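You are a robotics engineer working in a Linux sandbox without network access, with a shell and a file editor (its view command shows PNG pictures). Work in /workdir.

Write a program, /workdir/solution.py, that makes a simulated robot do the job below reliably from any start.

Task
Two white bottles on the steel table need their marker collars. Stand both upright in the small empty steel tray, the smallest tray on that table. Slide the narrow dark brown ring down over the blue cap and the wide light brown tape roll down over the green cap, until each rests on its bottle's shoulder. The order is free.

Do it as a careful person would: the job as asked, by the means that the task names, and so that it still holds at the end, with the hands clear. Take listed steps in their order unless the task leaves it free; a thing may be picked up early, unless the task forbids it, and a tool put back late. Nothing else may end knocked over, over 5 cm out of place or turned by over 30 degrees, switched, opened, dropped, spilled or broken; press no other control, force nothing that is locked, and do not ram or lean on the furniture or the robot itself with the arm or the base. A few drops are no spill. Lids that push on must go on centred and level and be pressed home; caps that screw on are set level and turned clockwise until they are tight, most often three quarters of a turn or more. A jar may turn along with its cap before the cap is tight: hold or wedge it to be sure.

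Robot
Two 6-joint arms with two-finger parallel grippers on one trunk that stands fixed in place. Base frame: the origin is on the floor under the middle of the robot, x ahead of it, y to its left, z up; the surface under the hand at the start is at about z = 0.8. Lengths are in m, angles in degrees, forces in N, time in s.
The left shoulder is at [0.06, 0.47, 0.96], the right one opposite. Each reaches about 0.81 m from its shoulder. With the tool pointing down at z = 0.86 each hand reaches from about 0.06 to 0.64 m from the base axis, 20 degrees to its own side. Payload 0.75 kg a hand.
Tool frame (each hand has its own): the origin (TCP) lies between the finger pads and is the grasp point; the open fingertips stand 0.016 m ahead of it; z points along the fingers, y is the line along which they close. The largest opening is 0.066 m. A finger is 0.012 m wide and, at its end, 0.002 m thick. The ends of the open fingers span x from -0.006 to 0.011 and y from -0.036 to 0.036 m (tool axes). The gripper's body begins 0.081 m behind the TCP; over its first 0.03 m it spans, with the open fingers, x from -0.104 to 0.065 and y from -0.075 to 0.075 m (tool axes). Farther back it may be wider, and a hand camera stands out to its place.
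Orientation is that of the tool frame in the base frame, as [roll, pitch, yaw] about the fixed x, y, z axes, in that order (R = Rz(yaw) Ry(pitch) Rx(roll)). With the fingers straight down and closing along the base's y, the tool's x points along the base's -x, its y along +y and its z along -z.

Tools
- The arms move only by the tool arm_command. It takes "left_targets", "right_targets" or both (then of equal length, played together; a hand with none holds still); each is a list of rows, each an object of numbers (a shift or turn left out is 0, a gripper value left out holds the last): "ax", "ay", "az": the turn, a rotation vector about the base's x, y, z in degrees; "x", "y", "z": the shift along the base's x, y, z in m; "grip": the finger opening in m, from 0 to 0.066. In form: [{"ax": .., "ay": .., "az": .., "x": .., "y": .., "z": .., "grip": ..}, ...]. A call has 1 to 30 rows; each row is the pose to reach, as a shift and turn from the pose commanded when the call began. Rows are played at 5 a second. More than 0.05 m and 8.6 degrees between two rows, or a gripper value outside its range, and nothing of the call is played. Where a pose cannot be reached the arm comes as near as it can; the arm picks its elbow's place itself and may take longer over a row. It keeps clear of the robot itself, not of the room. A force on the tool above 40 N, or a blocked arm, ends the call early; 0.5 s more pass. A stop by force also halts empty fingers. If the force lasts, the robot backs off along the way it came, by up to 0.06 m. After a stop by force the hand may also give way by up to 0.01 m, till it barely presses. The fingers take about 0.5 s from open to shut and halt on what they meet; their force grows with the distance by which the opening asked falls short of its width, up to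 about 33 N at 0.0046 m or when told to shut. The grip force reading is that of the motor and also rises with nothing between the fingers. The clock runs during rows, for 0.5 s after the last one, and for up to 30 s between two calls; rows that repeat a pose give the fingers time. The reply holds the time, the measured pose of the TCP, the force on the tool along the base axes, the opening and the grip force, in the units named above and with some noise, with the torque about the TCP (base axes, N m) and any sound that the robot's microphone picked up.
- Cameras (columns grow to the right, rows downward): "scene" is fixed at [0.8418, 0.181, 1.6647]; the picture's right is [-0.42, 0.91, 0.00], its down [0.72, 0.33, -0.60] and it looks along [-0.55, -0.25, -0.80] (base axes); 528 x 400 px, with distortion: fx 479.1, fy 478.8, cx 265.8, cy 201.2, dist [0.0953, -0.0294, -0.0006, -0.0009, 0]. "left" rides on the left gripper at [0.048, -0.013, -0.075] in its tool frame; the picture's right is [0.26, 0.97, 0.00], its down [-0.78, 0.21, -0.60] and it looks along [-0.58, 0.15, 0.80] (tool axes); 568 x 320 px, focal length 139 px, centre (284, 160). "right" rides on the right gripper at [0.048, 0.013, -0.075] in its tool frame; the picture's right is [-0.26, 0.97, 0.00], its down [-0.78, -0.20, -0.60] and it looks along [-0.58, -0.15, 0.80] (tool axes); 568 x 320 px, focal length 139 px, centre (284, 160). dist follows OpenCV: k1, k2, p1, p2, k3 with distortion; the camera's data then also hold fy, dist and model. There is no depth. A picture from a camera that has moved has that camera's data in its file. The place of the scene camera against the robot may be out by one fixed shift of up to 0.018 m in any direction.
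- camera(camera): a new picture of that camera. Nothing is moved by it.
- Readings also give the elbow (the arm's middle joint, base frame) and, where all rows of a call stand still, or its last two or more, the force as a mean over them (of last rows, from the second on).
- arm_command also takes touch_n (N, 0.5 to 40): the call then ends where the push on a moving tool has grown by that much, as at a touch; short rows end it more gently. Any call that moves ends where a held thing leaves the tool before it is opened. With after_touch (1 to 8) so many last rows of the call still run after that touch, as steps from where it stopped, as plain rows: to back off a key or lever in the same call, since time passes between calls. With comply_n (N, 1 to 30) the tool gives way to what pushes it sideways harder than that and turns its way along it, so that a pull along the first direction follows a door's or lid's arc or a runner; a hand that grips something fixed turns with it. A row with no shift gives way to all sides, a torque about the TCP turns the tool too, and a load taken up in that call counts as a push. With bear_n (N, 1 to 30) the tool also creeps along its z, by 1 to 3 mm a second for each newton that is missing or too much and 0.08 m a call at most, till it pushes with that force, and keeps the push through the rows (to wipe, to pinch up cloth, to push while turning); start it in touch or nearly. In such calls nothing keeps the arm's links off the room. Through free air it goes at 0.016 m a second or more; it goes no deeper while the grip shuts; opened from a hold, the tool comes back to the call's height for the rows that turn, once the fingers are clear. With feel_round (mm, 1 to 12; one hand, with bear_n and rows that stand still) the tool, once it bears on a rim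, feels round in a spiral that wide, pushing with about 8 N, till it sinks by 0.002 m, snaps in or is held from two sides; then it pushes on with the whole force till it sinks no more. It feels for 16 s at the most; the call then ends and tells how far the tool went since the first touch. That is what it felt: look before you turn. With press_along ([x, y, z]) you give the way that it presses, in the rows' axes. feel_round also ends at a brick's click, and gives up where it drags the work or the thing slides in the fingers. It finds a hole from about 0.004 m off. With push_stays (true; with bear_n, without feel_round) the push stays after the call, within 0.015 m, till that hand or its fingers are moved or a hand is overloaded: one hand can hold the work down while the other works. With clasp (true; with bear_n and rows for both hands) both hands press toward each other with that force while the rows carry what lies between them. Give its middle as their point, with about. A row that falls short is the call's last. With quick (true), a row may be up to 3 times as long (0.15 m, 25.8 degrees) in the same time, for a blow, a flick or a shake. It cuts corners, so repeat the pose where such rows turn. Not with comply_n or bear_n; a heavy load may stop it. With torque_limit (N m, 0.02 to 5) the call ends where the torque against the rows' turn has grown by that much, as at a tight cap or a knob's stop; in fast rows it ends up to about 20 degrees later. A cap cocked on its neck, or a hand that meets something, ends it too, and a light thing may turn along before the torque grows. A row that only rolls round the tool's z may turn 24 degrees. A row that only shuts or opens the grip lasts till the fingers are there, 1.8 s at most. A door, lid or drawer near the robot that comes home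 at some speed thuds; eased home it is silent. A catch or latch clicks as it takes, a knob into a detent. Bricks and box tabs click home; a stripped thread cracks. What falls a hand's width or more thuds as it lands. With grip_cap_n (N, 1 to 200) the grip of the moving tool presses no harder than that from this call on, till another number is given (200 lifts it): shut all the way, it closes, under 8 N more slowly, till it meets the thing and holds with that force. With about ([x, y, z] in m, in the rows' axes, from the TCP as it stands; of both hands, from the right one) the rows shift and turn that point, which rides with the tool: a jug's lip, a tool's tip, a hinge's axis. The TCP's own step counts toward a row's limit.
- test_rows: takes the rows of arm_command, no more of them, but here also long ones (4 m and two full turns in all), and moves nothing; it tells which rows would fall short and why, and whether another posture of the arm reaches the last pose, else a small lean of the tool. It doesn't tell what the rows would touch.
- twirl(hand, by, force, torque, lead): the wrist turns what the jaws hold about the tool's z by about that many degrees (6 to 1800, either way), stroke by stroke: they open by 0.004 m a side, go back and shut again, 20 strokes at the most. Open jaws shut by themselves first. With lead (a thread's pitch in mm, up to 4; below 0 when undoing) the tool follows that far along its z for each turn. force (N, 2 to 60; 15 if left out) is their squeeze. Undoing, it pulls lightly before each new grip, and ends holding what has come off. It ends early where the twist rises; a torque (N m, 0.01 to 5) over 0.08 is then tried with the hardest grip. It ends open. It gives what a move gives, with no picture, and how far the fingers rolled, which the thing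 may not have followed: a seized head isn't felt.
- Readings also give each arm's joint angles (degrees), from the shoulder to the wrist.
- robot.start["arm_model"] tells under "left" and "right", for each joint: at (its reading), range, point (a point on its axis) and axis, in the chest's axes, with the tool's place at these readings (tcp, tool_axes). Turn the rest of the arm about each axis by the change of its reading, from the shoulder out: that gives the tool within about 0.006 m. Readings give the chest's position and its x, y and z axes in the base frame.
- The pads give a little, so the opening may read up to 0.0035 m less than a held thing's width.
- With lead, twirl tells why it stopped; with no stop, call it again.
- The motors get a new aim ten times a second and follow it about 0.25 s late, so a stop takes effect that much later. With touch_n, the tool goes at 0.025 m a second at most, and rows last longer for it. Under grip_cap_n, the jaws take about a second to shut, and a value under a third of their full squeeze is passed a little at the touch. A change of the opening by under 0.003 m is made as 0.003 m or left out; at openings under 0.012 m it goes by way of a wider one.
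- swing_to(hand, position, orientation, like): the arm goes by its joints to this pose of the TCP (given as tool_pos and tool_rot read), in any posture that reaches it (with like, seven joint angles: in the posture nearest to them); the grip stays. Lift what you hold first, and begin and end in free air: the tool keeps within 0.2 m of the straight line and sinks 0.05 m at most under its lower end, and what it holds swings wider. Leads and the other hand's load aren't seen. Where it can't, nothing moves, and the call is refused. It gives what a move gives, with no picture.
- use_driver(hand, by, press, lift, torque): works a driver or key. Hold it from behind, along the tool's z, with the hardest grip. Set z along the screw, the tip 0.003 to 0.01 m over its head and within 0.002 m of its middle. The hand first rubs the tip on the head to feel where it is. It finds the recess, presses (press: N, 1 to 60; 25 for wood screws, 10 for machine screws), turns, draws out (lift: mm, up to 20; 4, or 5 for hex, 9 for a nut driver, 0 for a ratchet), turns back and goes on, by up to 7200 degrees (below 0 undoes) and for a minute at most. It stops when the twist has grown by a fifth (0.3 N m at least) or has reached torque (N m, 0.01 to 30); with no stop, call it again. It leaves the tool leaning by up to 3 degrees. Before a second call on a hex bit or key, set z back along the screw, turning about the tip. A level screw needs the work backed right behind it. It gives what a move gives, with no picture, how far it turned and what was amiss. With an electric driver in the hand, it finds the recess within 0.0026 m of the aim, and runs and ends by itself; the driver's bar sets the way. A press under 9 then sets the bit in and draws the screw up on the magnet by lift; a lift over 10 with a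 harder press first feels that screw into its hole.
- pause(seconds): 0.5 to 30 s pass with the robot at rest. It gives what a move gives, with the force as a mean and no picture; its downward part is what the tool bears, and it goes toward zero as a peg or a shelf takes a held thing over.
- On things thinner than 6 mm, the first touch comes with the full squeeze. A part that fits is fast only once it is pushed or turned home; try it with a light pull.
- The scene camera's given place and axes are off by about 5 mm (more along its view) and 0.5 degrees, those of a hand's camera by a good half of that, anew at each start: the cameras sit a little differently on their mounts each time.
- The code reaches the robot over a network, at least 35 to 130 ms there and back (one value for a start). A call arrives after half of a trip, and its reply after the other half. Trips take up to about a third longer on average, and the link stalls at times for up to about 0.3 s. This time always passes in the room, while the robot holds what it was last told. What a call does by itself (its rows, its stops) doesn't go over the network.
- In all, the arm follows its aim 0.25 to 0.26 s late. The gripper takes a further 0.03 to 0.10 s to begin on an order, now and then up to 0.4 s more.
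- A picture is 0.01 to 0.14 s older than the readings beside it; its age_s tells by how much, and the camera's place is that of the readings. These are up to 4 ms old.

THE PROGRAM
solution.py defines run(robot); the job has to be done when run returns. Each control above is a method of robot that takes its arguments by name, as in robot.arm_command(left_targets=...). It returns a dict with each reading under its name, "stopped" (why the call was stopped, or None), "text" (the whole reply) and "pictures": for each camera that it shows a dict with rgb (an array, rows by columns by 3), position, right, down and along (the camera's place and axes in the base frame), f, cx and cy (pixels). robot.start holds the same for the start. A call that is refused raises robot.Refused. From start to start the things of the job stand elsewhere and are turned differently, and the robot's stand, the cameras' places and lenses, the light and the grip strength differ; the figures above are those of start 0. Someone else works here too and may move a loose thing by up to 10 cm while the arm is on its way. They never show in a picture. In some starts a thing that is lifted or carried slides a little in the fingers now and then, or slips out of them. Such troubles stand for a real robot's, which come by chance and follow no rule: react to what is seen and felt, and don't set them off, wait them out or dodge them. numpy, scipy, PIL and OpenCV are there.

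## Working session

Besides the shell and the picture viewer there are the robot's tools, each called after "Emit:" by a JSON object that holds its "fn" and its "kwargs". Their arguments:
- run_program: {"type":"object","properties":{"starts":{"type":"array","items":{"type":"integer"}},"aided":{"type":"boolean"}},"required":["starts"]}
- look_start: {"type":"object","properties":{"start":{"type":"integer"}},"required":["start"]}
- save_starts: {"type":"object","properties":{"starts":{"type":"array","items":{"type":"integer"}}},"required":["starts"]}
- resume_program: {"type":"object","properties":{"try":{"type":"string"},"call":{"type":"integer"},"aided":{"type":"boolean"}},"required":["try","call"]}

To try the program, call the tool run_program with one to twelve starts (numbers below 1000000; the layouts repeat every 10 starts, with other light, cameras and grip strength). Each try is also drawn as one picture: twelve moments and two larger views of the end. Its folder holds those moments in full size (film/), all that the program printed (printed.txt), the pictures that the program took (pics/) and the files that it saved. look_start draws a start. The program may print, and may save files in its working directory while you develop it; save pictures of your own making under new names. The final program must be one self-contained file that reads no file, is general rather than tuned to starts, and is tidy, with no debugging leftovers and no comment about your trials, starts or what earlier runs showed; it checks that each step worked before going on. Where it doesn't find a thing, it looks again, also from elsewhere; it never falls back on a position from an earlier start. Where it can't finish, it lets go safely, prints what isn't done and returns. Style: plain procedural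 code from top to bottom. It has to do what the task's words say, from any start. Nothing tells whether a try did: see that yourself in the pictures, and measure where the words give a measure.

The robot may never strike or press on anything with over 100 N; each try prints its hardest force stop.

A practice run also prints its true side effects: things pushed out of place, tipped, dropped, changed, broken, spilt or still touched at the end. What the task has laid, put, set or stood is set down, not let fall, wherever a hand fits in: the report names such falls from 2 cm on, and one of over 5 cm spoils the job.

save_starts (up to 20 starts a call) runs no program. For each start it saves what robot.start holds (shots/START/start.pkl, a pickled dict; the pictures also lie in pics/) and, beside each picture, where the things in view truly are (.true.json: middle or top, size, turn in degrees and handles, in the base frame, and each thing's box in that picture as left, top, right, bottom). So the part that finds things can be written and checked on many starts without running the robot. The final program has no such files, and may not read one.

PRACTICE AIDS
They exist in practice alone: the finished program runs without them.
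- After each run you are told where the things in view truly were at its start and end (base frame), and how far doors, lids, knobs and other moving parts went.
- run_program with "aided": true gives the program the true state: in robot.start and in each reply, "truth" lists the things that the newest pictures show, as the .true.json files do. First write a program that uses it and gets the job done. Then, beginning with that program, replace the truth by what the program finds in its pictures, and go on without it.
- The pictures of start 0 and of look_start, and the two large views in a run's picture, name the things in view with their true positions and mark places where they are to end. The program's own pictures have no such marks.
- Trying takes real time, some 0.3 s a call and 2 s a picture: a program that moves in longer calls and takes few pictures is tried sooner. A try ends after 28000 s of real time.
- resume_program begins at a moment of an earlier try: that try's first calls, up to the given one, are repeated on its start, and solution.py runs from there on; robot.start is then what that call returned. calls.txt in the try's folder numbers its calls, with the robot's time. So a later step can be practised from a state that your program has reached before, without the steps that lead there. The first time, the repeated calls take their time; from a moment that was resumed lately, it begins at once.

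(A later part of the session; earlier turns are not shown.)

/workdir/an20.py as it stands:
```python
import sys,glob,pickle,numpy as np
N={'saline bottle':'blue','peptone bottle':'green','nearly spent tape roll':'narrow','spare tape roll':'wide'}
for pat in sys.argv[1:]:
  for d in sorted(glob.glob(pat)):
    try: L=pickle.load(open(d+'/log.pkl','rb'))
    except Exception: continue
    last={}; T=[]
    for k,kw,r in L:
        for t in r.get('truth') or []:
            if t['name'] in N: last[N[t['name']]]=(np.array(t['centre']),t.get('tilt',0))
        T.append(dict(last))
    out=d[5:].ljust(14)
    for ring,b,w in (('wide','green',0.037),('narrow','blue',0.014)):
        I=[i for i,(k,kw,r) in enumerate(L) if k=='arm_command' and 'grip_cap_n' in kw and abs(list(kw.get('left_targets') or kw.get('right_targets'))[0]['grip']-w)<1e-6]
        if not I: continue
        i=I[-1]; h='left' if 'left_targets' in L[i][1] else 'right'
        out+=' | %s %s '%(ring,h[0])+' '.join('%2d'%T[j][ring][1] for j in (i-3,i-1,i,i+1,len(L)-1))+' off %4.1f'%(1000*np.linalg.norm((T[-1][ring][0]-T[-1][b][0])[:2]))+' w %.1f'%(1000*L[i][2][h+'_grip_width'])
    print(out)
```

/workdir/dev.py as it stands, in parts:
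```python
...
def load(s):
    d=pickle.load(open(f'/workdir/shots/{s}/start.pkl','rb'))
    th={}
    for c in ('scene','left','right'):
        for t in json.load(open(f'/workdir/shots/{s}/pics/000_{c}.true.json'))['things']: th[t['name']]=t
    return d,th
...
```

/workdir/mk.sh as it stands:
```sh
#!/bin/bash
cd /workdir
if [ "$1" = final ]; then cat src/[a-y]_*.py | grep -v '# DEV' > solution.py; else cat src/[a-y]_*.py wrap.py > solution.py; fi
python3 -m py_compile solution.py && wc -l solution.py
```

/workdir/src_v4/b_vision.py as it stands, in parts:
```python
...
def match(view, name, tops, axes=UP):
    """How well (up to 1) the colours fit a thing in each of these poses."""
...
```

Emit:
{"fn": "run_program", "kwargs": {"starts": [51,63,73,52,48,50,45,49,100,544,74,766], "aided": true}}

```text
start 51: the program ran to its end; ended at 154 s after 120 calls; force stops 0; side effects: none; picture: runs/031_start51/film.png
truly, at the start (base frame, m): saline bottle middle [0.414, 0.379, 0.895], turned -87.0 degrees; steel tray top [0.536, 0.136, 0.804], turned 100.0 degrees; nearly spent tape roll middle [0.253, 0.389, 0.824], turned 84.0 degrees; peptone bottle middle [0.39, -0.173, 0.885], turned -79.0 degrees; spare tape roll middle [0.269, 0.083, 0.824], turned 100.0 degrees; steel freezing tray middle [0.536, 0.136, 0.821], turned 100.0 degrees; steel cup middle [0.607, 0.484, 0.851], turned 5.0 degrees
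truly, at the end (base frame, m): saline bottle middle [0.487, 0.2, 0.899], turned -108.0 degrees; steel tray top [0.536, 0.136, 0.804], turned 100.0 degrees; nearly spent tape roll middle [0.487, 0.201, 0.967], turned 118.0 degrees; peptone bottle middle [0.517, 0.067, 0.889], turned -30.0 degrees; spare tape roll middle [0.517, 0.069, 0.954], turned -162.0 degrees
truly, parts that move: third carton left flap turns from 90 (shut) to 0 (open) degrees: -0 at the start, -0 to -0 on the way, -0 at the end

start 63: the program ran to its end; ended at 159 s after 112 calls; force stops 0; side effects: none; picture: runs/031_start63/film.png
truly, at the start (base frame, m): saline bottle middle [0.314, 0.367, 0.895], turned 6.0 degrees; steel tray top [0.528, 0.05, 0.804], turned 79.0 degrees; nearly spent tape roll middle [0.275, 0.165, 0.824], turned -49.0 degrees; peptone bottle middle [0.465, -0.266, 0.885], turned -12.0 degrees; spare tape roll middle [0.262, -0.059, 0.824], turned 9.0 degrees; steel freezing tray middle [0.528, 0.05, 0.821], turned 79.0 degrees
truly, at the end (base frame, m): saline bottle middle [0.502, 0.137, 0.899], turned 35.0 degrees; steel tray top [0.528, 0.05, 0.804], turned 79.0 degrees; nearly spent tape roll middle [0.5, 0.139, 0.967], turned -4.0 degrees; peptone bottle middle [0.481, -0.003, 0.889], turned 23.0 degrees; spare tape roll middle [0.48, -0.003, 0.954], turned -54.0 degrees; steel cup middle [0.607, 0.462, 0.851], turned 5.0 degrees
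truly, parts that move: third carton left flap turns from 90 (shut) to 0 (open) degrees: -0 at the start, -0 to -0 on the way, -0 at the end; third carton front flap turns from 90 (shut) to 0 (open) degrees: 0 at the start, 0 to 0 on the way, 0 at the end
TROUBLE wide it is no longer where it was

start 73: the program ran to its end; ended at 225 s after 151 calls; force stops 0; side effects: none; picture: runs/031_start73/film.png
truly, at the start (base frame, m): saline bottle middle [0.314, 0.367, 0.895], turned 6.0 degrees; steel tray top [0.528, 0.05, 0.804], turned 79.0 degrees; nearly spent tape roll middle [0.275, 0.165, 0.824], turned -49.0 degrees; peptone bottle middle [0.465, -0.266, 0.885], turned -12.0 degrees; spare tape roll middle [0.262, -0.059, 0.824], turned 9.0 degrees; steel freezing tray middle [0.528, 0.05, 0.821], turned 79.0 degrees
truly, at the end (base frame, m): saline bottle middle [0.51, 0.124, 0.899], turned 36.0 degrees; nearly spent tape roll middle [0.509, 0.126, 0.967], turned -2.0 degrees; peptone bottle middle [0.471, -0.006, 0.889], turned 39.0 degrees; spare tape roll middle [0.47, -0.007, 0.954], turned -64.0 degrees; steel cup middle [0.607, 0.461, 0.851], turned 5.0 degrees
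truly, parts that move: third carton left flap turns from 90 (shut) to 0 (open) degrees: -0 at the start, -0 to -0 on the way, -0 at the end; third carton front flap turns from 90 (shut) to 0 (open) degrees: 0 at the start, 0 to 0 on the way, 0 at the end
#16 r t=18 n=4 [0.4666, -0.2658, 1.0366] F3 w 0.0 stopped in row 4 (right hand): the held thing left the tool;
TROUBLE green it slipped out of the fingers
#55 l t=76 n=4 [0.3157, 0.371, 1.0511] F5 w 0.0 stopped in row 4 (left hand): the held thing left the tool; th
TROUBLE blue it slipped out of the fingers
TROUBLE wide it is no longer where it was

start 52: the program ran to its end; ended at 242 s after 174 calls; force stops 0; side effects: none; picture: runs/031_start52/film.png
truly, at the start (base frame, m): saline bottle middle [0.526, 0.084, 0.895], turned -88.0 degrees; steel tray top [0.611, -0.17, 0.804], turned -91.0 degrees; nearly spent tape roll middle [0.302, -0.12, 0.824], turned -158.0 degrees; peptone bottle middle [0.492, -0.535, 0.885], turned 68.0 degrees; spare tape roll middle [0.317, -0.446, 0.824], turned -74.0 degrees
truly, at the end (base frame, m): saline bottle middle [0.574, -0.099, 0.899], turned -133.0 degrees; steel tray top [0.611, -0.17, 0.804], turned -91.0 degrees; nearly spent tape roll middle [0.572, -0.101, 0.967], turned 142.0 degrees; peptone bottle middle [0.583, -0.234, 0.889], turned 98.0 degrees; spare tape roll middle [0.583, -0.235, 0.954], turned -74.0 degrees
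truly, parts that move: third carton front flap turns from 90 (shut) to 0 (open) degrees: 0 at the start, 0 to 0 on the way, 0 at the end; third carton lid turns from 90 (shut) to 0 (open) degrees: -0 at the start, -0 to -0 on the way, -0 at the end; third carton left flap turns from 90 (shut) to 0 (open) degrees: -0 at the start, -0 to -0 on the way, -0 at the end
#35 l t=46 n=5 [0.5259, 0.0851, 1.0692] F13 w 0.0 stopped in row 5 (left hand): the held thing left the tool;
TROUBLE blue it slipped out of the fingers
TROUBLE wide it could not be lined up with the cap

start 48: the program ran to its end; ended at 137 s after 116 calls; force stops 0; side effects: none; picture: runs/031_start48/film.png
truly, at the start (base frame, m): saline bottle middle [0.381, 0.052, 0.895], turned 102.0 degrees; steel tray top [0.506, -0.175, 0.804], turned -93.0 degrees; nearly spent tape roll middle [0.263, -0.079, 0.824], turned 102.0 degrees; peptone bottle middle [0.373, -0.474, 0.885], turned 147.0 degrees; spare tape roll middle [0.3, -0.27, 0.824], turned -90.0 degrees
truly, at the end (base frame, m): saline bottle middle [0.476, -0.104, 0.899], turned 84.0 degrees; steel tray top [0.506, -0.175, 0.804], turned -93.0 degrees; nearly spent tape roll middle [0.475, -0.105, 0.967], turned 124.0 degrees; peptone bottle middle [0.465, -0.242, 0.889], turned 177.0 degrees; spare tape roll middle [0.466, -0.242, 0.954], turned -82.0 degrees
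truly, parts that move: third carton front flap turns from 90 (shut) to 0 (open) degrees: 0 at the start, 0 to 0 on the way, 0 at the end; third carton left flap turns from 90 (shut) to 0 (open) degrees: -0 at the start, -0 to -0 on the way, -0 at the end
#14 r t=13 n=4 [0.3761, -0.472, 1.0357] F2 w 0.0 stopped in row 4 (right hand): the held thing left the tool;
TROUBLE green it slipped out of the fingers

start 50: the program ran to its end; ended at 122 s after 98 calls; force stops 0; side effects: none; picture: runs/031_start50/film.png
truly, at the start (base frame, m): saline bottle middle [0.438, 0.214, 0.895], turned -86.0 degrees; steel tray top [0.5, -0.003, 0.804], turned -90.0 degrees; nearly spent tape roll middle [0.312, 0.203, 0.824], turned -70.0 degrees; peptone bottle middle [0.565, -0.229, 0.885], turned -85.0 degrees; spare tape roll middle [0.281, -0.219, 0.824], turned 37.0 degrees; steel freezing tray middle [0.5, -0.003, 0.821], turned -90.0 degrees
truly, at the end (base frame, m): saline bottle middle [0.467, 0.07, 0.899], turned -95.0 degrees; steel tray top [0.5, -0.003, 0.804], turned -90.0 degrees; nearly spent tape roll middle [0.466, 0.07, 0.967], turned -41.0 degrees; peptone bottle middle [0.467, -0.073, 0.889], turned -66.0 degrees; spare tape roll middle [0.467, -0.073, 0.954], turned 0.0 degrees
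truly, parts that move: third carton left flap turns from 90 (shut) to 0 (open) degrees: -0 at the start, -0 to -0 on the way, -0 at the end

start 45: the program ran to its end; ended at 120 s after 100 calls; force stops 0; side effects: none; picture: runs/031_start45/film.png
truly, at the start (base frame, m): saline bottle middle [0.294, 0.22, 0.895], turned 80.0 degrees; steel tray top [0.5, -0.071, 0.804], turned -90.0 degrees; nearly spent tape roll middle [0.284, 0.043, 0.824], turned 105.0 degrees; peptone bottle middle [0.416, -0.315, 0.885], turned 111.0 degrees; spare tape roll middle [0.269, -0.213, 0.824], turned 102.0 degrees; steel freezing tray middle [0.5, -0.071, 0.821], turned -90.0 degrees
truly, at the end (base frame, m): saline bottle middle [0.46, -0.002, 0.899], turned 49.0 degrees; steel tray top [0.5, -0.071, 0.804], turned -90.0 degrees; nearly spent tape roll middle [0.461, -0.001, 0.967], turned 144.0 degrees; peptone bottle middle [0.463, -0.144, 0.889], turned 120.0 degrees; spare tape roll middle [0.464, -0.143, 0.954], turned 75.0 degrees
truly, parts that move: third carton left flap turns from 90 (shut) to 0 (open) degrees: -0 at the start, -0 to -0 on the way, -0 at the end; third carton front flap turns from 90 (shut) to 0 (open) degrees: 0 at the start, 0 to 0 on the way, 0 at the end

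start 49: the program ran to its end; ended at 206 s after 154 calls; force stops 0; side effects: none; picture: runs/031_start49/film.png
truly, at the start (base frame, m): saline bottle middle [0.358, 0.407, 0.895], turned 65.0 degrees; steel tray top [0.506, 0.059, 0.804], turned 87.0 degrees; nearly spent tape roll middle [0.251, 0.236, 0.824], turned 22.0 degrees; peptone bottle middle [0.535, -0.238, 0.885], turned -64.0 degrees; spare tape roll middle [0.278, -0.027, 0.824], turned 58.0 degrees; steel freezing tray middle [0.506, 0.059, 0.821], turned 87.0 degrees
truly, at the end (base frame, m): saline bottle middle [0.475, 0.13, 0.899], turned 44.0 degrees; steel tray top [0.506, 0.059, 0.804], turned 87.0 degrees; nearly spent tape roll middle [0.476, 0.133, 0.967], turned 62.0 degrees; peptone bottle middle [0.458, -0.01, 0.889], turned -43.0 degrees; spare tape roll middle [0.459, -0.01, 0.954], turned 86.0 degrees
truly, parts that move: third carton left flap turns from 90 (shut) to 0 (open) degrees: -0 at the start, -0 to -0 on the way, -0 at the end
#37 l t=43 n=25 [0.3589, 0.4041, 1.0532] F2 w 0.0 stopped in row 1 (left hand): the held thing left the tool;
TROUBLE blue it slipped out of the fingers
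TROUBLE wide it could not be lined up with the cap

start 100: the program ran to its end; ended at 176 s after 130 calls; force stops 0; side effects: none; picture: runs/031_start100/film.png
truly, at the start (base frame, m): saline bottle middle [0.438, 0.214, 0.895], turned -86.0 degrees; steel tray top [0.5, -0.003, 0.804], turned -90.0 degrees; nearly spent tape roll middle [0.312, 0.203, 0.824], turned -70.0 degrees; peptone bottle middle [0.565, -0.229, 0.885], turned -85.0 degrees; spare tape roll middle [0.281, -0.219, 0.824], turned 37.0 degrees; steel freezing tray middle [0.5, -0.003, 0.821], turned -90.0 degrees
truly, at the end (base frame, m): saline bottle middle [0.464, 0.068, 0.899], turned -90.0 degrees; steel tray top [0.5, -0.003, 0.804], turned -90.0 degrees; nearly spent tape roll middle [0.465, 0.069, 0.967], turned -41.0 degrees; peptone bottle middle [0.467, -0.078, 0.889], turned -67.0 degrees; spare tape roll middle [0.466, -0.076, 0.954], turned 4.0 degrees
truly, parts that move: third carton left flap turns from 90 (shut) to 0 (open) degrees: -0 at the start, -0 to -0 on the way, -0 at the end
#35 l t=44 n=5 [0.4378, 0.2107, 1.0641] F1 w 0.0 stopped in row 5 (left hand): the held thing left the tool; t
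TROUBLE blue it slipped out of the fingers
#51 l t=70 n=5 [0.4444, 0.2081, 1.0628] F2 w 0.0 stopped in row 5 (left hand): the held thing left the tool; t
TROUBLE blue it slipped out of the fingers

start 544: the program ran to its end; ended at 232 s after 163 calls; force stops 0; side effects: none; picture: runs/031_start544/film.png
truly, at the start (base frame, m): saline bottle middle [0.371, 0.382, 0.895], turned -111.0 degrees; steel tray top [0.527, 0.072, 0.804], turned 98.0 degrees; nearly spent tape roll middle [0.255, 0.164, 0.824], turned -10.0 degrees; peptone bottle middle [0.476, -0.256, 0.885], turned -148.0 degrees; spare tape roll middle [0.271, -0.064, 0.824], turned -80.0 degrees; steel freezing tray middle [0.527, 0.072, 0.821], turned 98.0 degrees
truly, at the end (base frame, m): saline bottle middle [0.482, 0.135, 0.899], turned -135.0 degrees; steel tray top [0.527, 0.072, 0.804], turned 98.0 degrees; nearly spent tape roll middle [0.481, 0.137, 0.967], turned 39.0 degrees; peptone bottle middle [0.501, 0.007, 0.889], turned -101.0 degrees; spare tape roll middle [0.499, 0.008, 0.954], turned 23.0 degrees
truly, parts that move: third carton left flap turns from 90 (shut) to 0 (open) degrees: -0 at the start, -0 to -0 on the way, -0 at the end; second carton right flap turns from 90 (shut) to 0 (open) degrees: -0 at the start, -0 to -0 on the way, -0 at the end
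#35 l t=44 n=4 [0.368, 0.3764, 1.0585] F7 w 0.0 stopped in row 4 (left hand): the held thing left the tool; th
TROUBLE blue it slipped out of the fingers
#52 l t=69 n=4 [0.3756, 0.3787, 1.0601] F3 w 0.0 stopped in row 4 (left hand): the held thing left the tool; t
TROUBLE blue it slipped out of the fingers
#69 l t=93 n=4 [0.3841, 0.3756, 1.0592] F5 w 0.0 stopped in row 4 (left hand): the held thing left the tool; t
TROUBLE blue it slipped out of the fingers
TROUBLE narrow it is no longer where it was

start 74: the program ran to its end; ended at 126 s after 98 calls; force stops 0; side effects: none; picture: runs/031_start74/film.png
truly, at the start (base frame, m): saline bottle middle [0.371, 0.382, 0.895], turned -111.0 degrees; steel tray top [0.527, 0.072, 0.804], turned 98.0 degrees; nearly spent tape roll middle [0.255, 0.164, 0.824], turned -10.0 degrees; peptone bottle middle [0.476, -0.256, 0.885], turned -148.0 degrees; spare tape roll middle [0.271, -0.064, 0.824], turned -80.0 degrees; steel freezing tray middle [0.527, 0.072, 0.821], turned 98.0 degrees
truly, at the end (base frame, m): saline bottle middle [0.468, 0.126, 0.899], turned -136.0 degrees; nearly spent tape roll middle [0.469, 0.128, 0.967], turned 35.0 degrees; peptone bottle middle [0.505, -0.017, 0.889], turned -176.0 degrees; spare tape roll middle [0.505, -0.018, 0.954], turned -128.0 degrees
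truly, parts that move: third carton left flap turns from 90 (shut) to 0 (open) degrees: -0 at the start, -0 to -0 on the way, -0 at the end

start 766: the program ran to its end; ended at 157 s after 112 calls; force stops 0; side effects: none; picture: runs/031_start766/film.png
truly, at the start (base frame, m): saline bottle middle [0.307, 0.205, 0.895], turned 38.0 degrees; steel tray top [0.532, -0.065, 0.804], turned 80.0 degrees; nearly spent tape roll middle [0.262, 0.041, 0.824], turned 47.0 degrees; peptone bottle middle [0.474, -0.326, 0.885], turned 166.0 degrees; spare tape roll middle [0.275, -0.29, 0.824], turned 142.0 degrees; steel cup middle [0.607, 0.254, 0.851], turned 5.0 degrees; steel freezing tray middle [0.532, -0.065, 0.821], turned 80.0 degrees
truly, at the end (base frame, m): saline bottle middle [0.509, 0.003, 0.899], turned 70.0 degrees; steel tray top [0.532, -0.065, 0.804], turned 80.0 degrees; nearly spent tape roll middle [0.51, 0.003, 0.967], turned 103.0 degrees; peptone bottle middle [0.488, -0.127, 0.889], turned -174.0 degrees; spare tape roll middle [0.49, -0.127, 0.954], turned 113.0 degrees; third carton front flap middle [0.521, -0.59, 0.802], turned to 0.0 degrees (shut 90.0, open 0.0)
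truly, parts that move: third carton front flap turns from 90 (shut) to 0 (open) degrees: 0 at the start, 0 to 0 on the way, 0 at the end; third carton left flap turns from 90 (shut) to 0 (open) degrees: -0 at the start, -0 to -0 on the way, -0 at the end; third carton lid turns from 90 (shut) to 0 (open) degrees: -0 at the start, -0 to -0 on the way, -0 at the end
TROUBLE wide it is no longer where it was
```

```bash
cd /workdir && export OMP_NUM_THREADS=1 OPENBLAS_NUM_THREADS=1 && python3 an20.py 'runs/031_*'
```

```text
031_start100   | wide r  2  2  1  1  1 off  2.2 w 37.2 | narrow l  0  1  1  2  2 off  1.4 w 13.8
031_start45    | wide r  1  2  2  2  2 off  1.4 w 37.1 | narrow l  1  0  2  2  2 off  1.4 w 14.0
031_start48    | wide r  2  1  1  1  1 off  1.0 w 36.7 | narrow r  1  1  1  2  2 off  1.4 w 14.1
031_start49    | wide r  2  2  1  1  1 off  1.0 w 37.4 | narrow l  1  0  1  3  3 off  3.2 w 14.4
031_start50    | wide r  1  1  1  1  1 off  0.0 w 37.3 | narrow l  1  1  1  1  1 off  1.0 w 13.8
031_start51    | wide l  1  1  2  2  2 off  2.0 w 37.0 | narrow l  1  2  2  2  2 off  1.0 w 13.9
031_start52    | wide r  1  1  1  1  1 off  1.0 w 37.1 | narrow r  4  3  3  4  4 off  2.8 w 13.9
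031_start544   | wide l  0  1  1  2  2 off  2.2 w 37.1 | narrow l  0  1  2  2  2 off  2.2 w 14.1
031_start63    | wide r  1  0  1  2  2 off  1.0 w 36.7 | narrow l  1  0  2  3  3 off  2.8 w 13.3
031_start73    | wide r  3  2  2  2  2 off  1.4 w 37.4 | narrow l  1  3  3  3  3 off  2.2 w 13.7
031_start74    | wide r  1  1  1  1  2 off  1.0 w 37.3 | narrow l  0  0  1  3  3 off  2.2 w 14.4
031_start766   | wide r  1  1  1  1  1 off  2.0 w 37.4 | narrow l  6  3  3  1  1 off  1.0 w 14.1
```

```bash
cd /workdir && export OMP_NUM_THREADS=1 OPENBLAS_NUM_THREADS=1 && cat > an21.py <<'E'
import sys,glob,pickle,re,numpy as np
from collections import Counter
from scipy.spatial.transform import Rotation as R
rows=[]
for pat in sys.argv[1:]:
  for d in sorted(glob.glob(pat)):
    try: L=pickle.load(open(d+'/log.pkl','rb'))
    except Exception: continue
    lines=open(d+'/out.txt').read().split('\n'); plan=None; spot=None; s=''
    for l in lines:
        if l.startswith('PLAN'): plan=l.split()
        if l.startswith('  spot') and 'scene' not in l: spot=np.array(l[l.index('[')+1:l.index(']')].split(),float)
        m=re.match(r'#(\d+) [lr] ',l)
        if not m: continue
        i=int(m.group(1)); k,kw,r=L[i]; h='left' if 'left_targets' in kw else 'right'
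        if 'grip_cap_n' in kw and kw[h+'_targets'][0]['grip']==0 and r[h+'_grip_width']>0.002:
            slip=0; n=0
            for j in range(i+1,len(L)):
                if L[j][0]!='arm_command': continue
                if 'grip_cap_n' in L[j][1]: break
                n+=1
                if L[j][2][h+'_grip_width']<0.0015: slip=n; break
            F=R.from_euler('xyz',r[h+'_tool_rot'],degrees=True).as_matrix()
            rows.append((d[5:],plan[1],int(plan[4]),r[h+'_grasp_force'],r[h+'_grip_width'],slip))
            s+=' %s%s'%(plan[1][0],'!%d'%slip if slip else '')
    if '!' in s: print(d[5:],s,'grip',[x[3] for x in rows if x[0]==d[5:]][:3])
for n in ('green','blue','wide','narrow'):
    a=[r for r in rows if r[1]==n]; print(n,len(a),Counter(r[5] for r in a))
    for k,nm in ((2,'lean'),(3,'force'),(4,'width')):
        print('   ',nm,'held',np.round(np.percentile([r[k] for r in a if not r[5]],[0,25,50,75,100]),4),'slipped',sorted(r[k] for r in a if r[5]))
E
python3 an21.py 'runs/01[789]_*' 'runs/03[01]_*'
```

```text
017_start45  g!1 g b w n grip [30.7, 30.4, 31.2]
017_start49  g b w!1 w n grip [33.2, 32.7, 33.3]
017_start51  g!1 g g b w n grip [33.3, 33.4, 33.4]
017_start52  g b!3 b w n grip [23.5, 23.3, 23.5]
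018_start59  g b!1 b w w!1 w n grip [21.0, 21.1, 20.7]
018_start60  g b w!1 w n grip [33.0, 32.8, 32.5]
018_start62  g!1 g!1 g b b w n grip [33.3, 33.1, 32.4]
018_start64  g!2 g b w n grip [33.3, 32.4, 32.8]
019_start69  g b!2 b b w w n grip [33.0, 33.1, 9.2]
019_start71  g g!1 g b!1 b!1 b w n grip [24.7, 24.8, 24.7]
030_start100  g!1 g b w n grip [32.0, 31.5, 32.0]
030_start544  g b w!1 w w n w grip [29.8, 29.7, 30.0]
031_start100  g b!1 b!1 b w n grip [31.5, 31.6, 32.6]
031_start48  g!1 g b w n grip [29.3, 29.2, 28.9]
031_start49  g b!2 b w w n grip [33.2, 33.0, 32.8]
031_start52  g b!1 b b w w n grip [23.5, 23.2, 22.6]
031_start544  g b!1 b!1 b!1 w b n grip [29.9, 30.3, 29.8]
031_start73  g!1 g b!1 b w n grip [32.4, 32.9, 33.3]
green 65 Counter({0: 56, 1: 8, 2: 1})
    lean held [15.   18.75 30.   40.   55.  ] slipped [15, 15, 20, 30, 30, 30, 40, 40, 45]
    force held [20.1  25.95 31.35 33.   33.9 ] slipped [24.8, 29.3, 30.7, 32.0, 32.4, 33.1, 33.3, 33.3, 33.3]
    width held [0.0367 0.037  0.0371 0.0372 0.038 ] slipped [0.037, 0.0371, 0.0371, 0.0371, 0.0372, 0.0372, 0.0372, 0.0372, 0.0374]
blue 70 Counter({0: 57, 1: 10, 2: 2, 3: 1})
    lean held [15. 25. 35. 50. 55.] slipped [20, 20, 25, 25, 25, 25, 25, 25, 30, 30, 30, 40, 40]
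    force held [ 9.2 26.3 31.2 32.8 33.6] slipped [21.1, 23.2, 23.3, 25.1, 25.3, 29.8, 30.0, 30.3, 31.6, 32.6, 33.0, 33.1, 33.3]
    width held [0.0367 0.037  0.037  0.0371 0.0376] slipped [0.0368, 0.0369, 0.037, 0.037, 0.037, 0.037, 0.0371, 0.0371, 0.0371, 0.0371, 0.0372, 0.0372, 0.0372]
wide 63 Counter({0: 59, 1: 4})
    lean held [15.  27.5 30.  40.  45. ] slipped [30, 35, 40, 45]
    force held [19.6  26.15 30.6  32.95 33.4 ] slipped [21.3, 30.0, 32.5, 33.3]
    width held [0.0266 0.027  0.0278 0.0292 0.0304] slipped [0.0264, 0.0285, 0.0292, 0.03]
narrow 52 Counter({0: 52})
    lean held [20. 25. 30. 40. 45.] slipped []
    force held [19.8 26.4 31.3 32.9 33.9] slipped []
    width held [0.0043 0.0048 0.0062 0.0072 0.0097] slipped []
```

```bash
cd /workdir && export OMP_NUM_THREADS=1 OPENBLAS_NUM_THREADS=1 && cat > an22.py <<'E'
import sys,glob,pickle,re,numpy as np
N={'saline bottle':'blue','peptone bottle':'green','nearly spent tape roll':'narrow','spare tape roll':'wide'}
for pat in sys.argv[1:]:
  for d in sorted(glob.glob(pat)):
    L=pickle.load(open(d+'/log.pkl','rb')); last={}; T=[]
    for k,kw,r in L:
        for t in r.get('truth') or []:
            if t['name'] in N: last[N[t['name']]]=np.array(t['centre'])
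        T.append(dict(last))
    s=''
    for l in open(d+'/out.txt'):
        if l.startswith('PLAN'): n=l.split()[1]
        m=re.match(r'#(\d+) [lr] ',l)
        if not m: continue
        i=int(m.group(1)); k,kw,r=L[i]; h='left' if 'left_targets' in kw else 'right'
        if 'grip_cap_n' in kw and kw[h+'_targets'][0]['grip']==0 and r[h+'_grip_width']>0.002:
            z0=r[h+'_tool_pos'][2]-T[i][n][2]; o=[]
            for j in range(i+1,len(L)):
                if L[j][0]!='arm_command': continue
                if 'grip_cap_n' in L[j][1]: break
                if L[j][2][h+'_grip_width']<0.0015: o.append('X'); break
                o.append('%.0f'%(1000*(L[j][2][h+'_tool_pos'][2]-T[j][n][2]-z0)))
            s+=' %s:%s'%(n[0],','.join(o[:3]))
    print(d[5:8],d[14:],s)
E
python3 an22.py 'runs/01[789]_*' 'runs/03[01]_*'
```

```text
017 21  g:-0,-1,-1 g:-1,-0,1 b:0,-0,-0 w:2,-6,-7 n:-1,-2,-3
017 27  g:-0,-0,-0 b:-2,0,-0 w:0,2,1 n:-1,1,-0
017 44  g:1,1,1 b:1,4,3 w:7,14,14 w:1,8,10 n:3,-3,-2
017 45  g:X g:-1,4,4 b:1,-3,-2 w:0,-1,-1 n:7,5,5
017 46  g:-0,-1,0 b:-2,8,7 w:0,-1,-0 n:-1,-8,-8
017 47  g:2,5,5 b:-3,-6,-4 w:0,0,0 n:1,2,2
017 48  g:0,1,1 b:-0,-1,-1 w:2,2,2 n:3,4,5
017 49  g:-0,-0,-1 b:-0,0,-0 w:X w:5,1,2 n:1,4,3
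017 50  g:-0,1,1 b:0,-0,-0 w:2,1,1 n:4,6,6
017 51  g:X g:-0,-1,-1 g:0,1,1 b:1,3,3 w:1,-7,-6 n:1,1,-0
017 52  g:-1,3,4 b:-0,-1,X b:-0,-2,-1 w:2,2,1 n:-1,-2,-3
017 53  g:0,1,2 b:1,5,5 w:2,0,-0 n:3,8,8
018 54  g:1,3,2 b:-0,7,6 w:6,13,10 n:3,-1,0
018 55  g:1,0,1 b:2,-2,-3 w:1,-5,-4 n:4,-0,1
018 56  g:-0,-1,-0 b:-1,-3,-2 w:1,0,0 n:0,-6,-6
018 57  g:-0,-0,0 b:-3,1,1 w:0,0,-1 n:-0,-3,-3
018 58  g:0,1,1 b:0,-2,-2 w:2,1,1 n:-0,-2,-2
018 59  g:1,-0,-1 b:X b:-0,0,0 w:0,9,10 w:X w:5,-1,0 n:-2,4,3
018 60  g:-0,1,1 b:2,8,8 w:X w:4,1,0 n:1,3,3
018 61  g:0,1,0 b:-0,-0,-1 w:-2,-2,-3 n:-1,-2,-3
018 62  g:X g:X g:0,1,1 b:-1,1,0 b:7,5,6 w:-1,-3,-3 n:-1,-2,-3
018 63  g:1,2,2 b:1,3,3 w:3,1,5 n:2,6,6
018 64  g:1,X g:0,-1,-1 b:0,3,3 w:6,13,11 n:3,-0,0
018 67  g:0,-0,-0 b:-2,0,1 w:0,0,-1 n:-0,-0,-1
019 63  g:-0,1,1 b:0,3,3 w:3,0,1 n:3,8,8
019 65  g:-0,-0,-0 b:2,-2,-2 w:0,-2,-1 n:3,-2,-2
019 66  g:-0,-0,-0 b:-1,-8,-8 w:0,-1,-1 n:-1,-7,-6
019 68  g:1,1,1 b:1,-1,-1 w:1,1,1 n:-0,3,3
019 69  g:1,3,3 b:-0,X b:22,43,60 b:-1,1,1 w:6,2,3 w:4,-2,-0 n:-2,2,-1
019 70  g:-0,0,0 b:1,0,0 w:1,2,1 n:2,3,4
019 71  g:-0,-1,-1 g:X g:2,4,3 b:X b:X b:0,2,3 w:2,-5,-6 n:-2,-2,-2
019 72  g:-0,1,1 b:0,-1,-1 b:-1,-2,-1 w:0,-2,-2 n:-2,-4,-5
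019 73  g:1,5,5 b:1,3,3 w:1,3,3 n:4,9,9
019 74  g:1,2,1 b:-0,3,2 w:6,13,10 n:3,-1,-1
019 75  g:-0,-0,-1 b:2,-2,-2 w:0,-2,-1 n:3,0,1
019 76  g:-0,-1,-0 b:-0,-2,-2 w:1,-2,-1 n:-1,-7,-7
030 100  g:X g:1,1,1 b:0,1,2 w:2,1,0 n:2,5,4
030 322  g:-0,1,0 b:-0,2,2 b:-1,2,2 w:-0,-3,-3 n:1,-1,-2
030 544  g:1,-1,-1 b:-0,2,2 w:X w:7,13,13 w:5,14,13 n:3,-2,-1 w:6,14,12
030 766  g:0,0,-0 b:-1,-6,-5 w:3,-1,1 n:-1,-8,-8
031 100  g:-0,0,1 b:X b:X b:0,1,-0 w:2,2,1 n:1,2,2
031 45  g:-1,7,7 b:0,10,9 w:2,-0,0 n:3,1,2
031 48  g:X g:0,1,1 b:1,-2,-2 w:1,1,1 n:-3,2,2
031 49  g:-0,-0,-1 b:-1,X b:5,12,12 w:2,7,8 w:7,1,2 n:-2,3,2
031 50  g:-1,1,0 b:0,0,1 w:0,2,1 n:2,4,3
031 51  g:-0,4,4 g:-0,-0,1 b:-1,2,1 w:2,-7,-7 n:-2,-3,-3
031 52  g:-0,-0,-0 b:X b:-0,-0,-1 b:-1,-1,-1 w:2,4,3 w:-0,-3,-4 n:-0,-2,-2
031 544  g:1,-1,-1 b:X b:X b:X w:3,-10,-9 b:-0,2,2 n:3,-2,-1
031 63  g:-0,2,2 b:1,4,4 w:1,-0,0 n:3,7,7
031 73  g:X g:-0,6,6 b:X b:1,3,4 w:1,1,1 n:3,7,7
031 74  g:0,10,9 b:-0,5,5 w:7,12,10 n:3,0,0
031 766  g:0,2,2 b:-1,-6,-6 w:0,-0,-0 n:-1,-9,-8
```

```bash
cd /workdir && ./mk.sh final && cp solution.py final_v2.py && echo "long lines: $(awk 'length>120' solution.py | wc -l)"; grep -n -i "DEV\|truth\|open(\|save\|trial\|start [0-9]" solution.py; python3 - <<'E'
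import ast,collections
t=ast.parse(open('solution.py').read())
used=collections.Counter(n.id for n in ast.walk(t) if isinstance(n,ast.Name) and isinstance(n.ctx,ast.Load))
top=[n.name for n in t.body if isinstance(n,ast.FunctionDef)]+[x.id for n in t.body if isinstance(n,ast.Assign) for g in n.targets for x in ast.walk(g) if isinstance(x,ast.Name)]+[a.asname or a.name for n in t.body if isinstance(n,(ast.Import,ast.ImportFrom)) for a in n.names]
print('unused top', [n for n in top if not used[n]])
for f in t.body:
    if isinstance(f,ast.FunctionDef):
        ld={n.id for n in ast.walk(f) if isinstance(n,ast.Name) and isinstance(n.ctx,ast.Load)}
        st={n.id for n in ast.walk(f) if isinstance(n,ast.Name) and isinstance(n.ctx,ast.Store)}|{a.arg for a in f.args.args}
        if st-ld-{'_'}: print(f.name,st-ld-{'_'})
E
```

```text
1245 solution.py
long lines: 0
unused top ['run']
```

Emit:
{"fn": "run_program", "kwargs": {"starts": [2000,3111,4222,5333,6444,7555,8666,9777,10888,11999,13002,14114], "aided": false}}

```text
start 2000: the program ran to its end; ended at 126 s after 98 calls; force stops 0; side effects: none; picture: runs/032_start2000/film.png
truly, at the start (base frame, m): saline bottle middle [0.438, 0.214, 0.895], turned -86.0 degrees; steel tray top [0.5, -0.003, 0.804], turned -90.0 degrees; nearly spent tape roll middle [0.312, 0.203, 0.824], turned -70.0 degrees; peptone bottle middle [0.565, -0.229, 0.885], turned -85.0 degrees; spare tape roll middle [0.281, -0.219, 0.824], turned 37.0 degrees; steel freezing tray middle [0.5, -0.003, 0.821], turned -90.0 degrees
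truly, at the end (base frame, m): saline bottle middle [0.468, 0.071, 0.899], turned -96.0 degrees; steel tray top [0.5, -0.003, 0.804], turned -90.0 degrees; nearly spent tape roll middle [0.467, 0.071, 0.967], turned -36.0 degrees; peptone bottle middle [0.463, -0.072, 0.889], turned -65.0 degrees; spare tape roll middle [0.463, -0.071, 0.954], turned 4.0 degrees
truly, parts that move: third carton left flap turns from 90 (shut) to 0 (open) degrees: -0 at the start, -0 to -0 on the way, -0 at the end
Both bottles stand in the tray with their collars on.

start 3111: the program ran to its end; ended at 157 s after 120 calls; force stops 0; side effects: none; picture: runs/032_start3111/film.png
truly, at the start (base frame, m): saline bottle middle [0.414, 0.379, 0.895], turned -87.0 degrees; steel tray top [0.536, 0.136, 0.804], turned 100.0 degrees; nearly spent tape roll middle [0.253, 0.389, 0.824], turned 84.0 degrees; peptone bottle middle [0.39, -0.173, 0.885], turned -79.0 degrees; spare tape roll middle [0.269, 0.083, 0.824], turned 100.0 degrees; steel cup middle [0.607, 0.484, 0.851], turned 5.0 degrees
truly, at the end (base frame, m): saline bottle middle [0.488, 0.196, 0.899], turned -105.0 degrees; steel tray top [0.536, 0.136, 0.804], turned 100.0 degrees; nearly spent tape roll middle [0.489, 0.197, 0.967], turned 119.0 degrees; peptone bottle middle [0.519, 0.055, 0.889], turned -35.0 degrees; spare tape roll middle [0.518, 0.056, 0.954], turned -163.0 degrees
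truly, parts that move: third carton left flap turns from 90 (shut) to 0 (open) degrees: -0 at the start, -0 to -0 on the way, -0 at the end
Both bottles stand in the tray with their collars on.

start 4222: the program ran to its end; ended at 275 s after 192 calls; force stops 0; side effects: none; picture: runs/032_start4222/film.png
truly, at the start (base frame, m): saline bottle middle [0.526, 0.084, 0.895], turned -88.0 degrees; steel tray top [0.611, -0.17, 0.804], turned -91.0 degrees; nearly spent tape roll middle [0.302, -0.12, 0.824], turned -158.0 degrees; peptone bottle middle [0.492, -0.535, 0.885], turned 68.0 degrees; spare tape roll middle [0.317, -0.446, 0.824], turned -74.0 degrees
truly, at the end (base frame, m): saline bottle middle [0.592, -0.102, 0.899], turned -165.0 degrees; steel tray top [0.611, -0.17, 0.804], turned -91.0 degrees; nearly spent tape roll middle [0.591, -0.104, 0.967], turned 163.0 degrees; peptone bottle middle [0.579, -0.242, 0.889], turned 103.0 degrees; spare tape roll middle [0.579, -0.241, 0.954], turned -77.0 degrees
truly, parts that move: third carton front flap turns from 90 (shut) to 0 (open) degrees: 0 at the start, 0 to 0 on the way, 0 at the end; third carton lid turns from 90 (shut) to 0 (open) degrees: -0 at the start, -0 to -0 on the way, -0 at the end; third carton left flap turns from 90 (shut) to 0 (open) degrees: -0 at the start, -0 to -0 on the way, -0 at the end
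The wide tape roll: it slipped out of the fingers.
The narrow ring: it is no longer where it was.
The narrow ring: it could not be lined up with the cap.
Both bottles stand in the tray with their collars on.

start 5333: the program ran to its end; ended at 126 s after 98 calls; force stops 0; side effects: none; picture: runs/032_start5333/film.png
truly, at the start (base frame, m): saline bottle middle [0.314, 0.367, 0.895], turned 6.0 degrees; steel tray top [0.528, 0.05, 0.804], turned 79.0 degrees; nearly spent tape roll middle [0.275, 0.165, 0.824], turned -49.0 degrees; peptone bottle middle [0.465, -0.266, 0.885], turned -12.0 degrees; spare tape roll middle [0.262, -0.059, 0.824], turned 9.0 degrees; steel freezing tray middle [0.528, 0.05, 0.821], turned 79.0 degrees
truly, at the end (base frame, m): saline bottle middle [0.505, 0.134, 0.899], turned 37.0 degrees; steel tray top [0.528, 0.05, 0.804], turned 79.0 degrees; nearly spent tape roll middle [0.506, 0.136, 0.967], turned -3.0 degrees; peptone bottle middle [0.477, -0.006, 0.889], turned 25.0 degrees; spare tape roll middle [0.479, -0.008, 0.954], turned -30.0 degrees; steel cup middle [0.607, 0.461, 0.851], turned 5.0 degrees
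truly, parts that move: third carton left flap turns from 90 (shut) to 0 (open) degrees: -0 at the start, -0 to -0 on the way, -0 at the end; third carton front flap turns from 90 (shut) to 0 (open) degrees: 0 at the start, 0 to 0 on the way, 0 at the end
Both bottles stand in the tray with their collars on.

start 6444: the program ran to its end; ended at 272 s after 154 calls; force stops 0; side effects: none; picture: runs/032_start6444/film.png
truly, at the start (base frame, m): saline bottle middle [0.371, 0.382, 0.895], turned -111.0 degrees; steel tray top [0.527, 0.072, 0.804], turned 97.0 degrees; nearly spent tape roll middle [0.255, 0.164, 0.824], turned -10.0 degrees; peptone bottle middle [0.476, -0.256, 0.885], turned -148.0 degrees; spare tape roll middle [0.271, -0.064, 0.824], turned -80.0 degrees; steel freezing tray middle [0.527, 0.072, 0.821], turned 97.0 degrees
truly, at the end (base frame, m): saline bottle middle [0.479, 0.143, 0.899], turned -134.0 degrees; nearly spent tape roll middle [0.48, 0.142, 0.967], turned 39.0 degrees; peptone bottle middle [0.506, -0.003, 0.889], turned -96.0 degrees; spare tape roll middle [0.506, -0.003, 0.954], turned -124.0 degrees; steel cup middle [0.607, 0.432, 0.851], turned 5.0 degrees
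truly, parts that move: third carton front flap turns from 90 (shut) to 0 (open) degrees: 0 at the start, 0 to 0 on the way, 0 at the end; third carton left flap turns from 90 (shut) to 0 (open) degrees: -0 at the start, -0 to -0 on the way, -0 at the end
The narrow ring: no hand can take it.
Both bottles stand in the tray with their collars on.

start 7555: the program ran to its end; ended at 128 s after 102 calls; force stops 0; side effects: none; picture: runs/032_start7555/film.png
truly, at the start (base frame, m): saline bottle middle [0.294, 0.22, 0.895], turned 80.0 degrees; steel tray top [0.5, -0.071, 0.804], turned -90.0 degrees; nearly spent tape roll middle [0.284, 0.043, 0.824], turned 105.0 degrees; peptone bottle middle [0.416, -0.315, 0.885], turned 111.0 degrees; spare tape roll middle [0.269, -0.213, 0.824], turned 102.0 degrees; steel freezing tray middle [0.5, -0.071, 0.821], turned -90.0 degrees
truly, at the end (base frame, m): saline bottle middle [0.466, 0.0, 0.899], turned 108.0 degrees; steel tray top [0.5, -0.071, 0.804], turned -90.0 degrees; nearly spent tape roll middle [0.464, 0.001, 0.967], turned 141.0 degrees; peptone bottle middle [0.469, -0.145, 0.889], turned 123.0 degrees; spare tape roll middle [0.47, -0.143, 0.954], turned 77.0 degrees
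truly, parts that move: third carton left flap turns from 90 (shut) to 0 (open) degrees: -0 at the start, -0 to -0 on the way, -0 at the end; third carton front flap turns from 90 (shut) to 0 (open) degrees: 0 at the start, 0 to 0 on the way, 0 at the end
Both bottles stand in the tray with their collars on.

start 8666: the program ran to its end; ended at 194 s after 130 calls; force stops 0; side effects: none; picture: runs/032_start8666/film.png
truly, at the start (base frame, m): saline bottle middle [0.307, 0.205, 0.895], turned 38.0 degrees; steel tray top [0.532, -0.065, 0.804], turned 80.0 degrees; nearly spent tape roll middle [0.262, 0.041, 0.824], turned 47.0 degrees; peptone bottle middle [0.474, -0.326, 0.885], turned 166.0 degrees; spare tape roll middle [0.275, -0.29, 0.824], turned 142.0 degrees; steel freezing tray middle [0.532, -0.065, 0.821], turned 80.0 degrees
truly, at the end (base frame, m): saline bottle middle [0.508, 0.011, 0.899], turned -4.0 degrees; steel tray top [0.532, -0.065, 0.804], turned 80.0 degrees; nearly spent tape roll middle [0.509, 0.013, 0.967], turned 91.0 degrees; peptone bottle middle [0.484, -0.127, 0.889], turned -175.0 degrees; spare tape roll middle [0.485, -0.128, 0.954], turned 115.0 degrees; third carton front flap middle [0.521, -0.59, 0.802], turned to 0.0 degrees (shut 90.0, open 0.0)
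truly, parts that move: third carton front flap turns from 90 (shut) to 0 (open) degrees: 0 at the start, 0 to 0 on the way, 0 at the end; third carton left flap turns from 90 (shut) to 0 (open) degrees: -0 at the start, -0 to -0 on the way, -0 at the end; third carton lid turns from 90 (shut) to 0 (open) degrees: -0 at the start, -0 to -0 on the way, -0 at the end
The narrow ring: it is no longer where it was.
The narrow ring: it is no longer where it was.
Both bottles stand in the tray with their collars on.

start 9777: the program ran to its end; ended at 129 s after 98 calls; force stops 0; side effects: none; picture: runs/032_start9777/film.png
truly, at the start (base frame, m): saline bottle middle [0.457, 0.167, 0.895], turned 147.0 degrees; steel tray top [0.5, -0.126, 0.804], turned -90.0 degrees; nearly spent tape roll middle [0.271, -0.058, 0.824], turned 63.0 degrees; peptone bottle middle [0.458, -0.486, 0.885], turned -10.0 degrees; spare tape roll middle [0.268, -0.225, 0.824], turned 113.0 degrees; steel freezing tray middle [0.5, -0.126, 0.821], turned -90.0 degrees
truly, at the end (base frame, m): saline bottle middle [0.469, -0.051, 0.899], turned 153.0 degrees; steel tray top [0.5, -0.126, 0.804], turned -90.0 degrees; nearly spent tape roll middle [0.468, -0.052, 0.967], turned 95.0 degrees; peptone bottle middle [0.467, -0.197, 0.889], turned 28.0 degrees; spare tape roll middle [0.467, -0.198, 0.954], turned 101.0 degrees
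truly, parts that move: third carton front flap turns from 90 (shut) to 0 (open) degrees: 0 at the start, 0 to 0 on the way, 0 at the end; third carton left flap turns from 90 (shut) to 0 (open) degrees: -0 at the start, -0 to -0 on the way, -0 at the end; third carton lid turns from 90 (shut) to 0 (open) degrees: -0 at the start, -0 to -0 on the way, -0 at the end
Both bottles stand in the tray with their collars on.

start 10888: the program ran to its end; ended at 122 s after 100 calls; force stops 0; side effects: none; picture: runs/032_start10888/film.png
truly, at the start (base frame, m): saline bottle middle [0.381, 0.052, 0.895], turned 102.0 degrees; steel tray top [0.506, -0.175, 0.804], turned -93.0 degrees; nearly spent tape roll middle [0.263, -0.079, 0.824], turned 102.0 degrees; peptone bottle middle [0.373, -0.474, 0.885], turned 147.0 degrees; spare tape roll middle [0.3, -0.27, 0.824], turned -90.0 degrees; steel cup middle [0.607, 0.212, 0.851], turned 5.0 degrees
truly, at the end (base frame, m): saline bottle middle [0.473, -0.102, 0.899], turned 85.0 degrees; steel tray top [0.506, -0.175, 0.804], turned -93.0 degrees; nearly spent tape roll middle [0.472, -0.103, 0.967], turned 67.0 degrees; peptone bottle middle [0.463, -0.242, 0.889], turned 177.0 degrees; spare tape roll middle [0.464, -0.243, 0.954], turned -96.0 degrees
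truly, parts that move: third carton front flap turns from 90 (shut) to 0 (open) degrees: 0 at the start, 0 to 0 on the way, 0 at the end; third carton left flap turns from 90 (shut) to 0 (open) degrees: -0 at the start, -0 to -0 on the way, -0 at the end
Both bottles stand in the tray with their collars on.

start 11999: the program ran to its end; ended at 122 s after 98 calls; force stops 0; side effects: none; picture: runs/032_start11999/film.png
truly, at the start (base frame, m): saline bottle middle [0.358, 0.407, 0.895], turned 65.0 degrees; steel tray top [0.506, 0.059, 0.804], turned 87.0 degrees; nearly spent tape roll middle [0.251, 0.236, 0.824], turned 22.0 degrees; peptone bottle middle [0.535, -0.238, 0.885], turned -64.0 degrees; spare tape roll middle [0.278, -0.027, 0.824], turned 58.0 degrees; steel freezing tray middle [0.506, 0.059, 0.821], turned 87.0 degrees
truly, at the end (base frame, m): saline bottle middle [0.476, 0.129, 0.899], turned 39.0 degrees; steel tray top [0.506, 0.059, 0.804], turned 87.0 degrees; nearly spent tape roll middle [0.476, 0.13, 0.967], turned 62.0 degrees; peptone bottle middle [0.468, -0.004, 0.889], turned -42.0 degrees; spare tape roll middle [0.47, -0.004, 0.954], turned 17.0 degrees
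truly, parts that move: third carton left flap turns from 90 (shut) to 0 (open) degrees: -0 at the start, -0 to -0 on the way, -0 at the end
Both bottles stand in the tray with their collars on.

start 13002: the program ran to its end; ended at 224 s after 161 calls; force stops 0; side effects: none; picture: runs/032_start13002/film.png
truly, at the start (base frame, m): saline bottle middle [0.526, 0.084, 0.895], turned -88.0 degrees; steel tray top [0.611, -0.17, 0.804], turned -91.0 degrees; nearly spent tape roll middle [0.302, -0.12, 0.824], turned -158.0 degrees; peptone bottle middle [0.492, -0.535, 0.885], turned 68.0 degrees; spare tape roll middle [0.317, -0.446, 0.824], turned -74.0 degrees
truly, at the end (base frame, m): saline bottle middle [0.578, -0.102, 0.899], turned -159.0 degrees; steel tray top [0.611, -0.17, 0.804], turned -91.0 degrees; nearly spent tape roll middle [0.577, -0.104, 0.967], turned 143.0 degrees; peptone bottle middle [0.577, -0.232, 0.889], turned 106.0 degrees; spare tape roll middle [0.577, -0.231, 0.954], turned -76.0 degrees
truly, parts that move: third carton front flap turns from 90 (shut) to 0 (open) degrees: 0 at the start, 0 to 0 on the way, 0 at the end; third carton lid turns from 90 (shut) to 0 (open) degrees: -0 at the start, -0 to -0 on the way, -0 at the end; third carton left flap turns from 90 (shut) to 0 (open) degrees: -0 at the start, -0 to -0 on the way, -0 at the end
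The bottle with the blue cap: it slipped out of the fingers.
The bottle with the blue cap: it slipped out of the fingers.
Both bottles stand in the tray with their collars on.

start 14114: the program ran to its end; ended at 125 s after 100 calls; force stops 0; side effects: none; picture: runs/032_start14114/film.png
truly, at the start (base frame, m): saline bottle middle [0.371, 0.382, 0.895], turned -111.0 degrees; steel tray top [0.527, 0.072, 0.804], turned 97.0 degrees; nearly spent tape roll middle [0.255, 0.164, 0.824], turned -10.0 degrees; peptone bottle middle [0.476, -0.256, 0.885], turned -148.0 degrees; spare tape roll middle [0.271, -0.064, 0.824], turned -80.0 degrees; steel freezing tray middle [0.527, 0.072, 0.821], turned 97.0 degrees
truly, at the end (base frame, m): saline bottle middle [0.477, 0.134, 0.899], turned -132.0 degrees; steel tray top [0.527, 0.072, 0.804], turned 97.0 degrees; nearly spent tape roll middle [0.477, 0.136, 0.967], turned 40.0 degrees; peptone bottle middle [0.503, -0.007, 0.889], turned -159.0 degrees; spare tape roll middle [0.502, -0.008, 0.954], turned -123.0 degrees; steel cup middle [0.607, 0.432, 0.851], turned 5.0 degrees
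truly, parts that move: third carton left flap turns from 90 (shut) to 0 (open) degrees: -0 at the start, -0 to -0 on the way, -0 at the end
Both bottles stand in the tray with their collars on.
```

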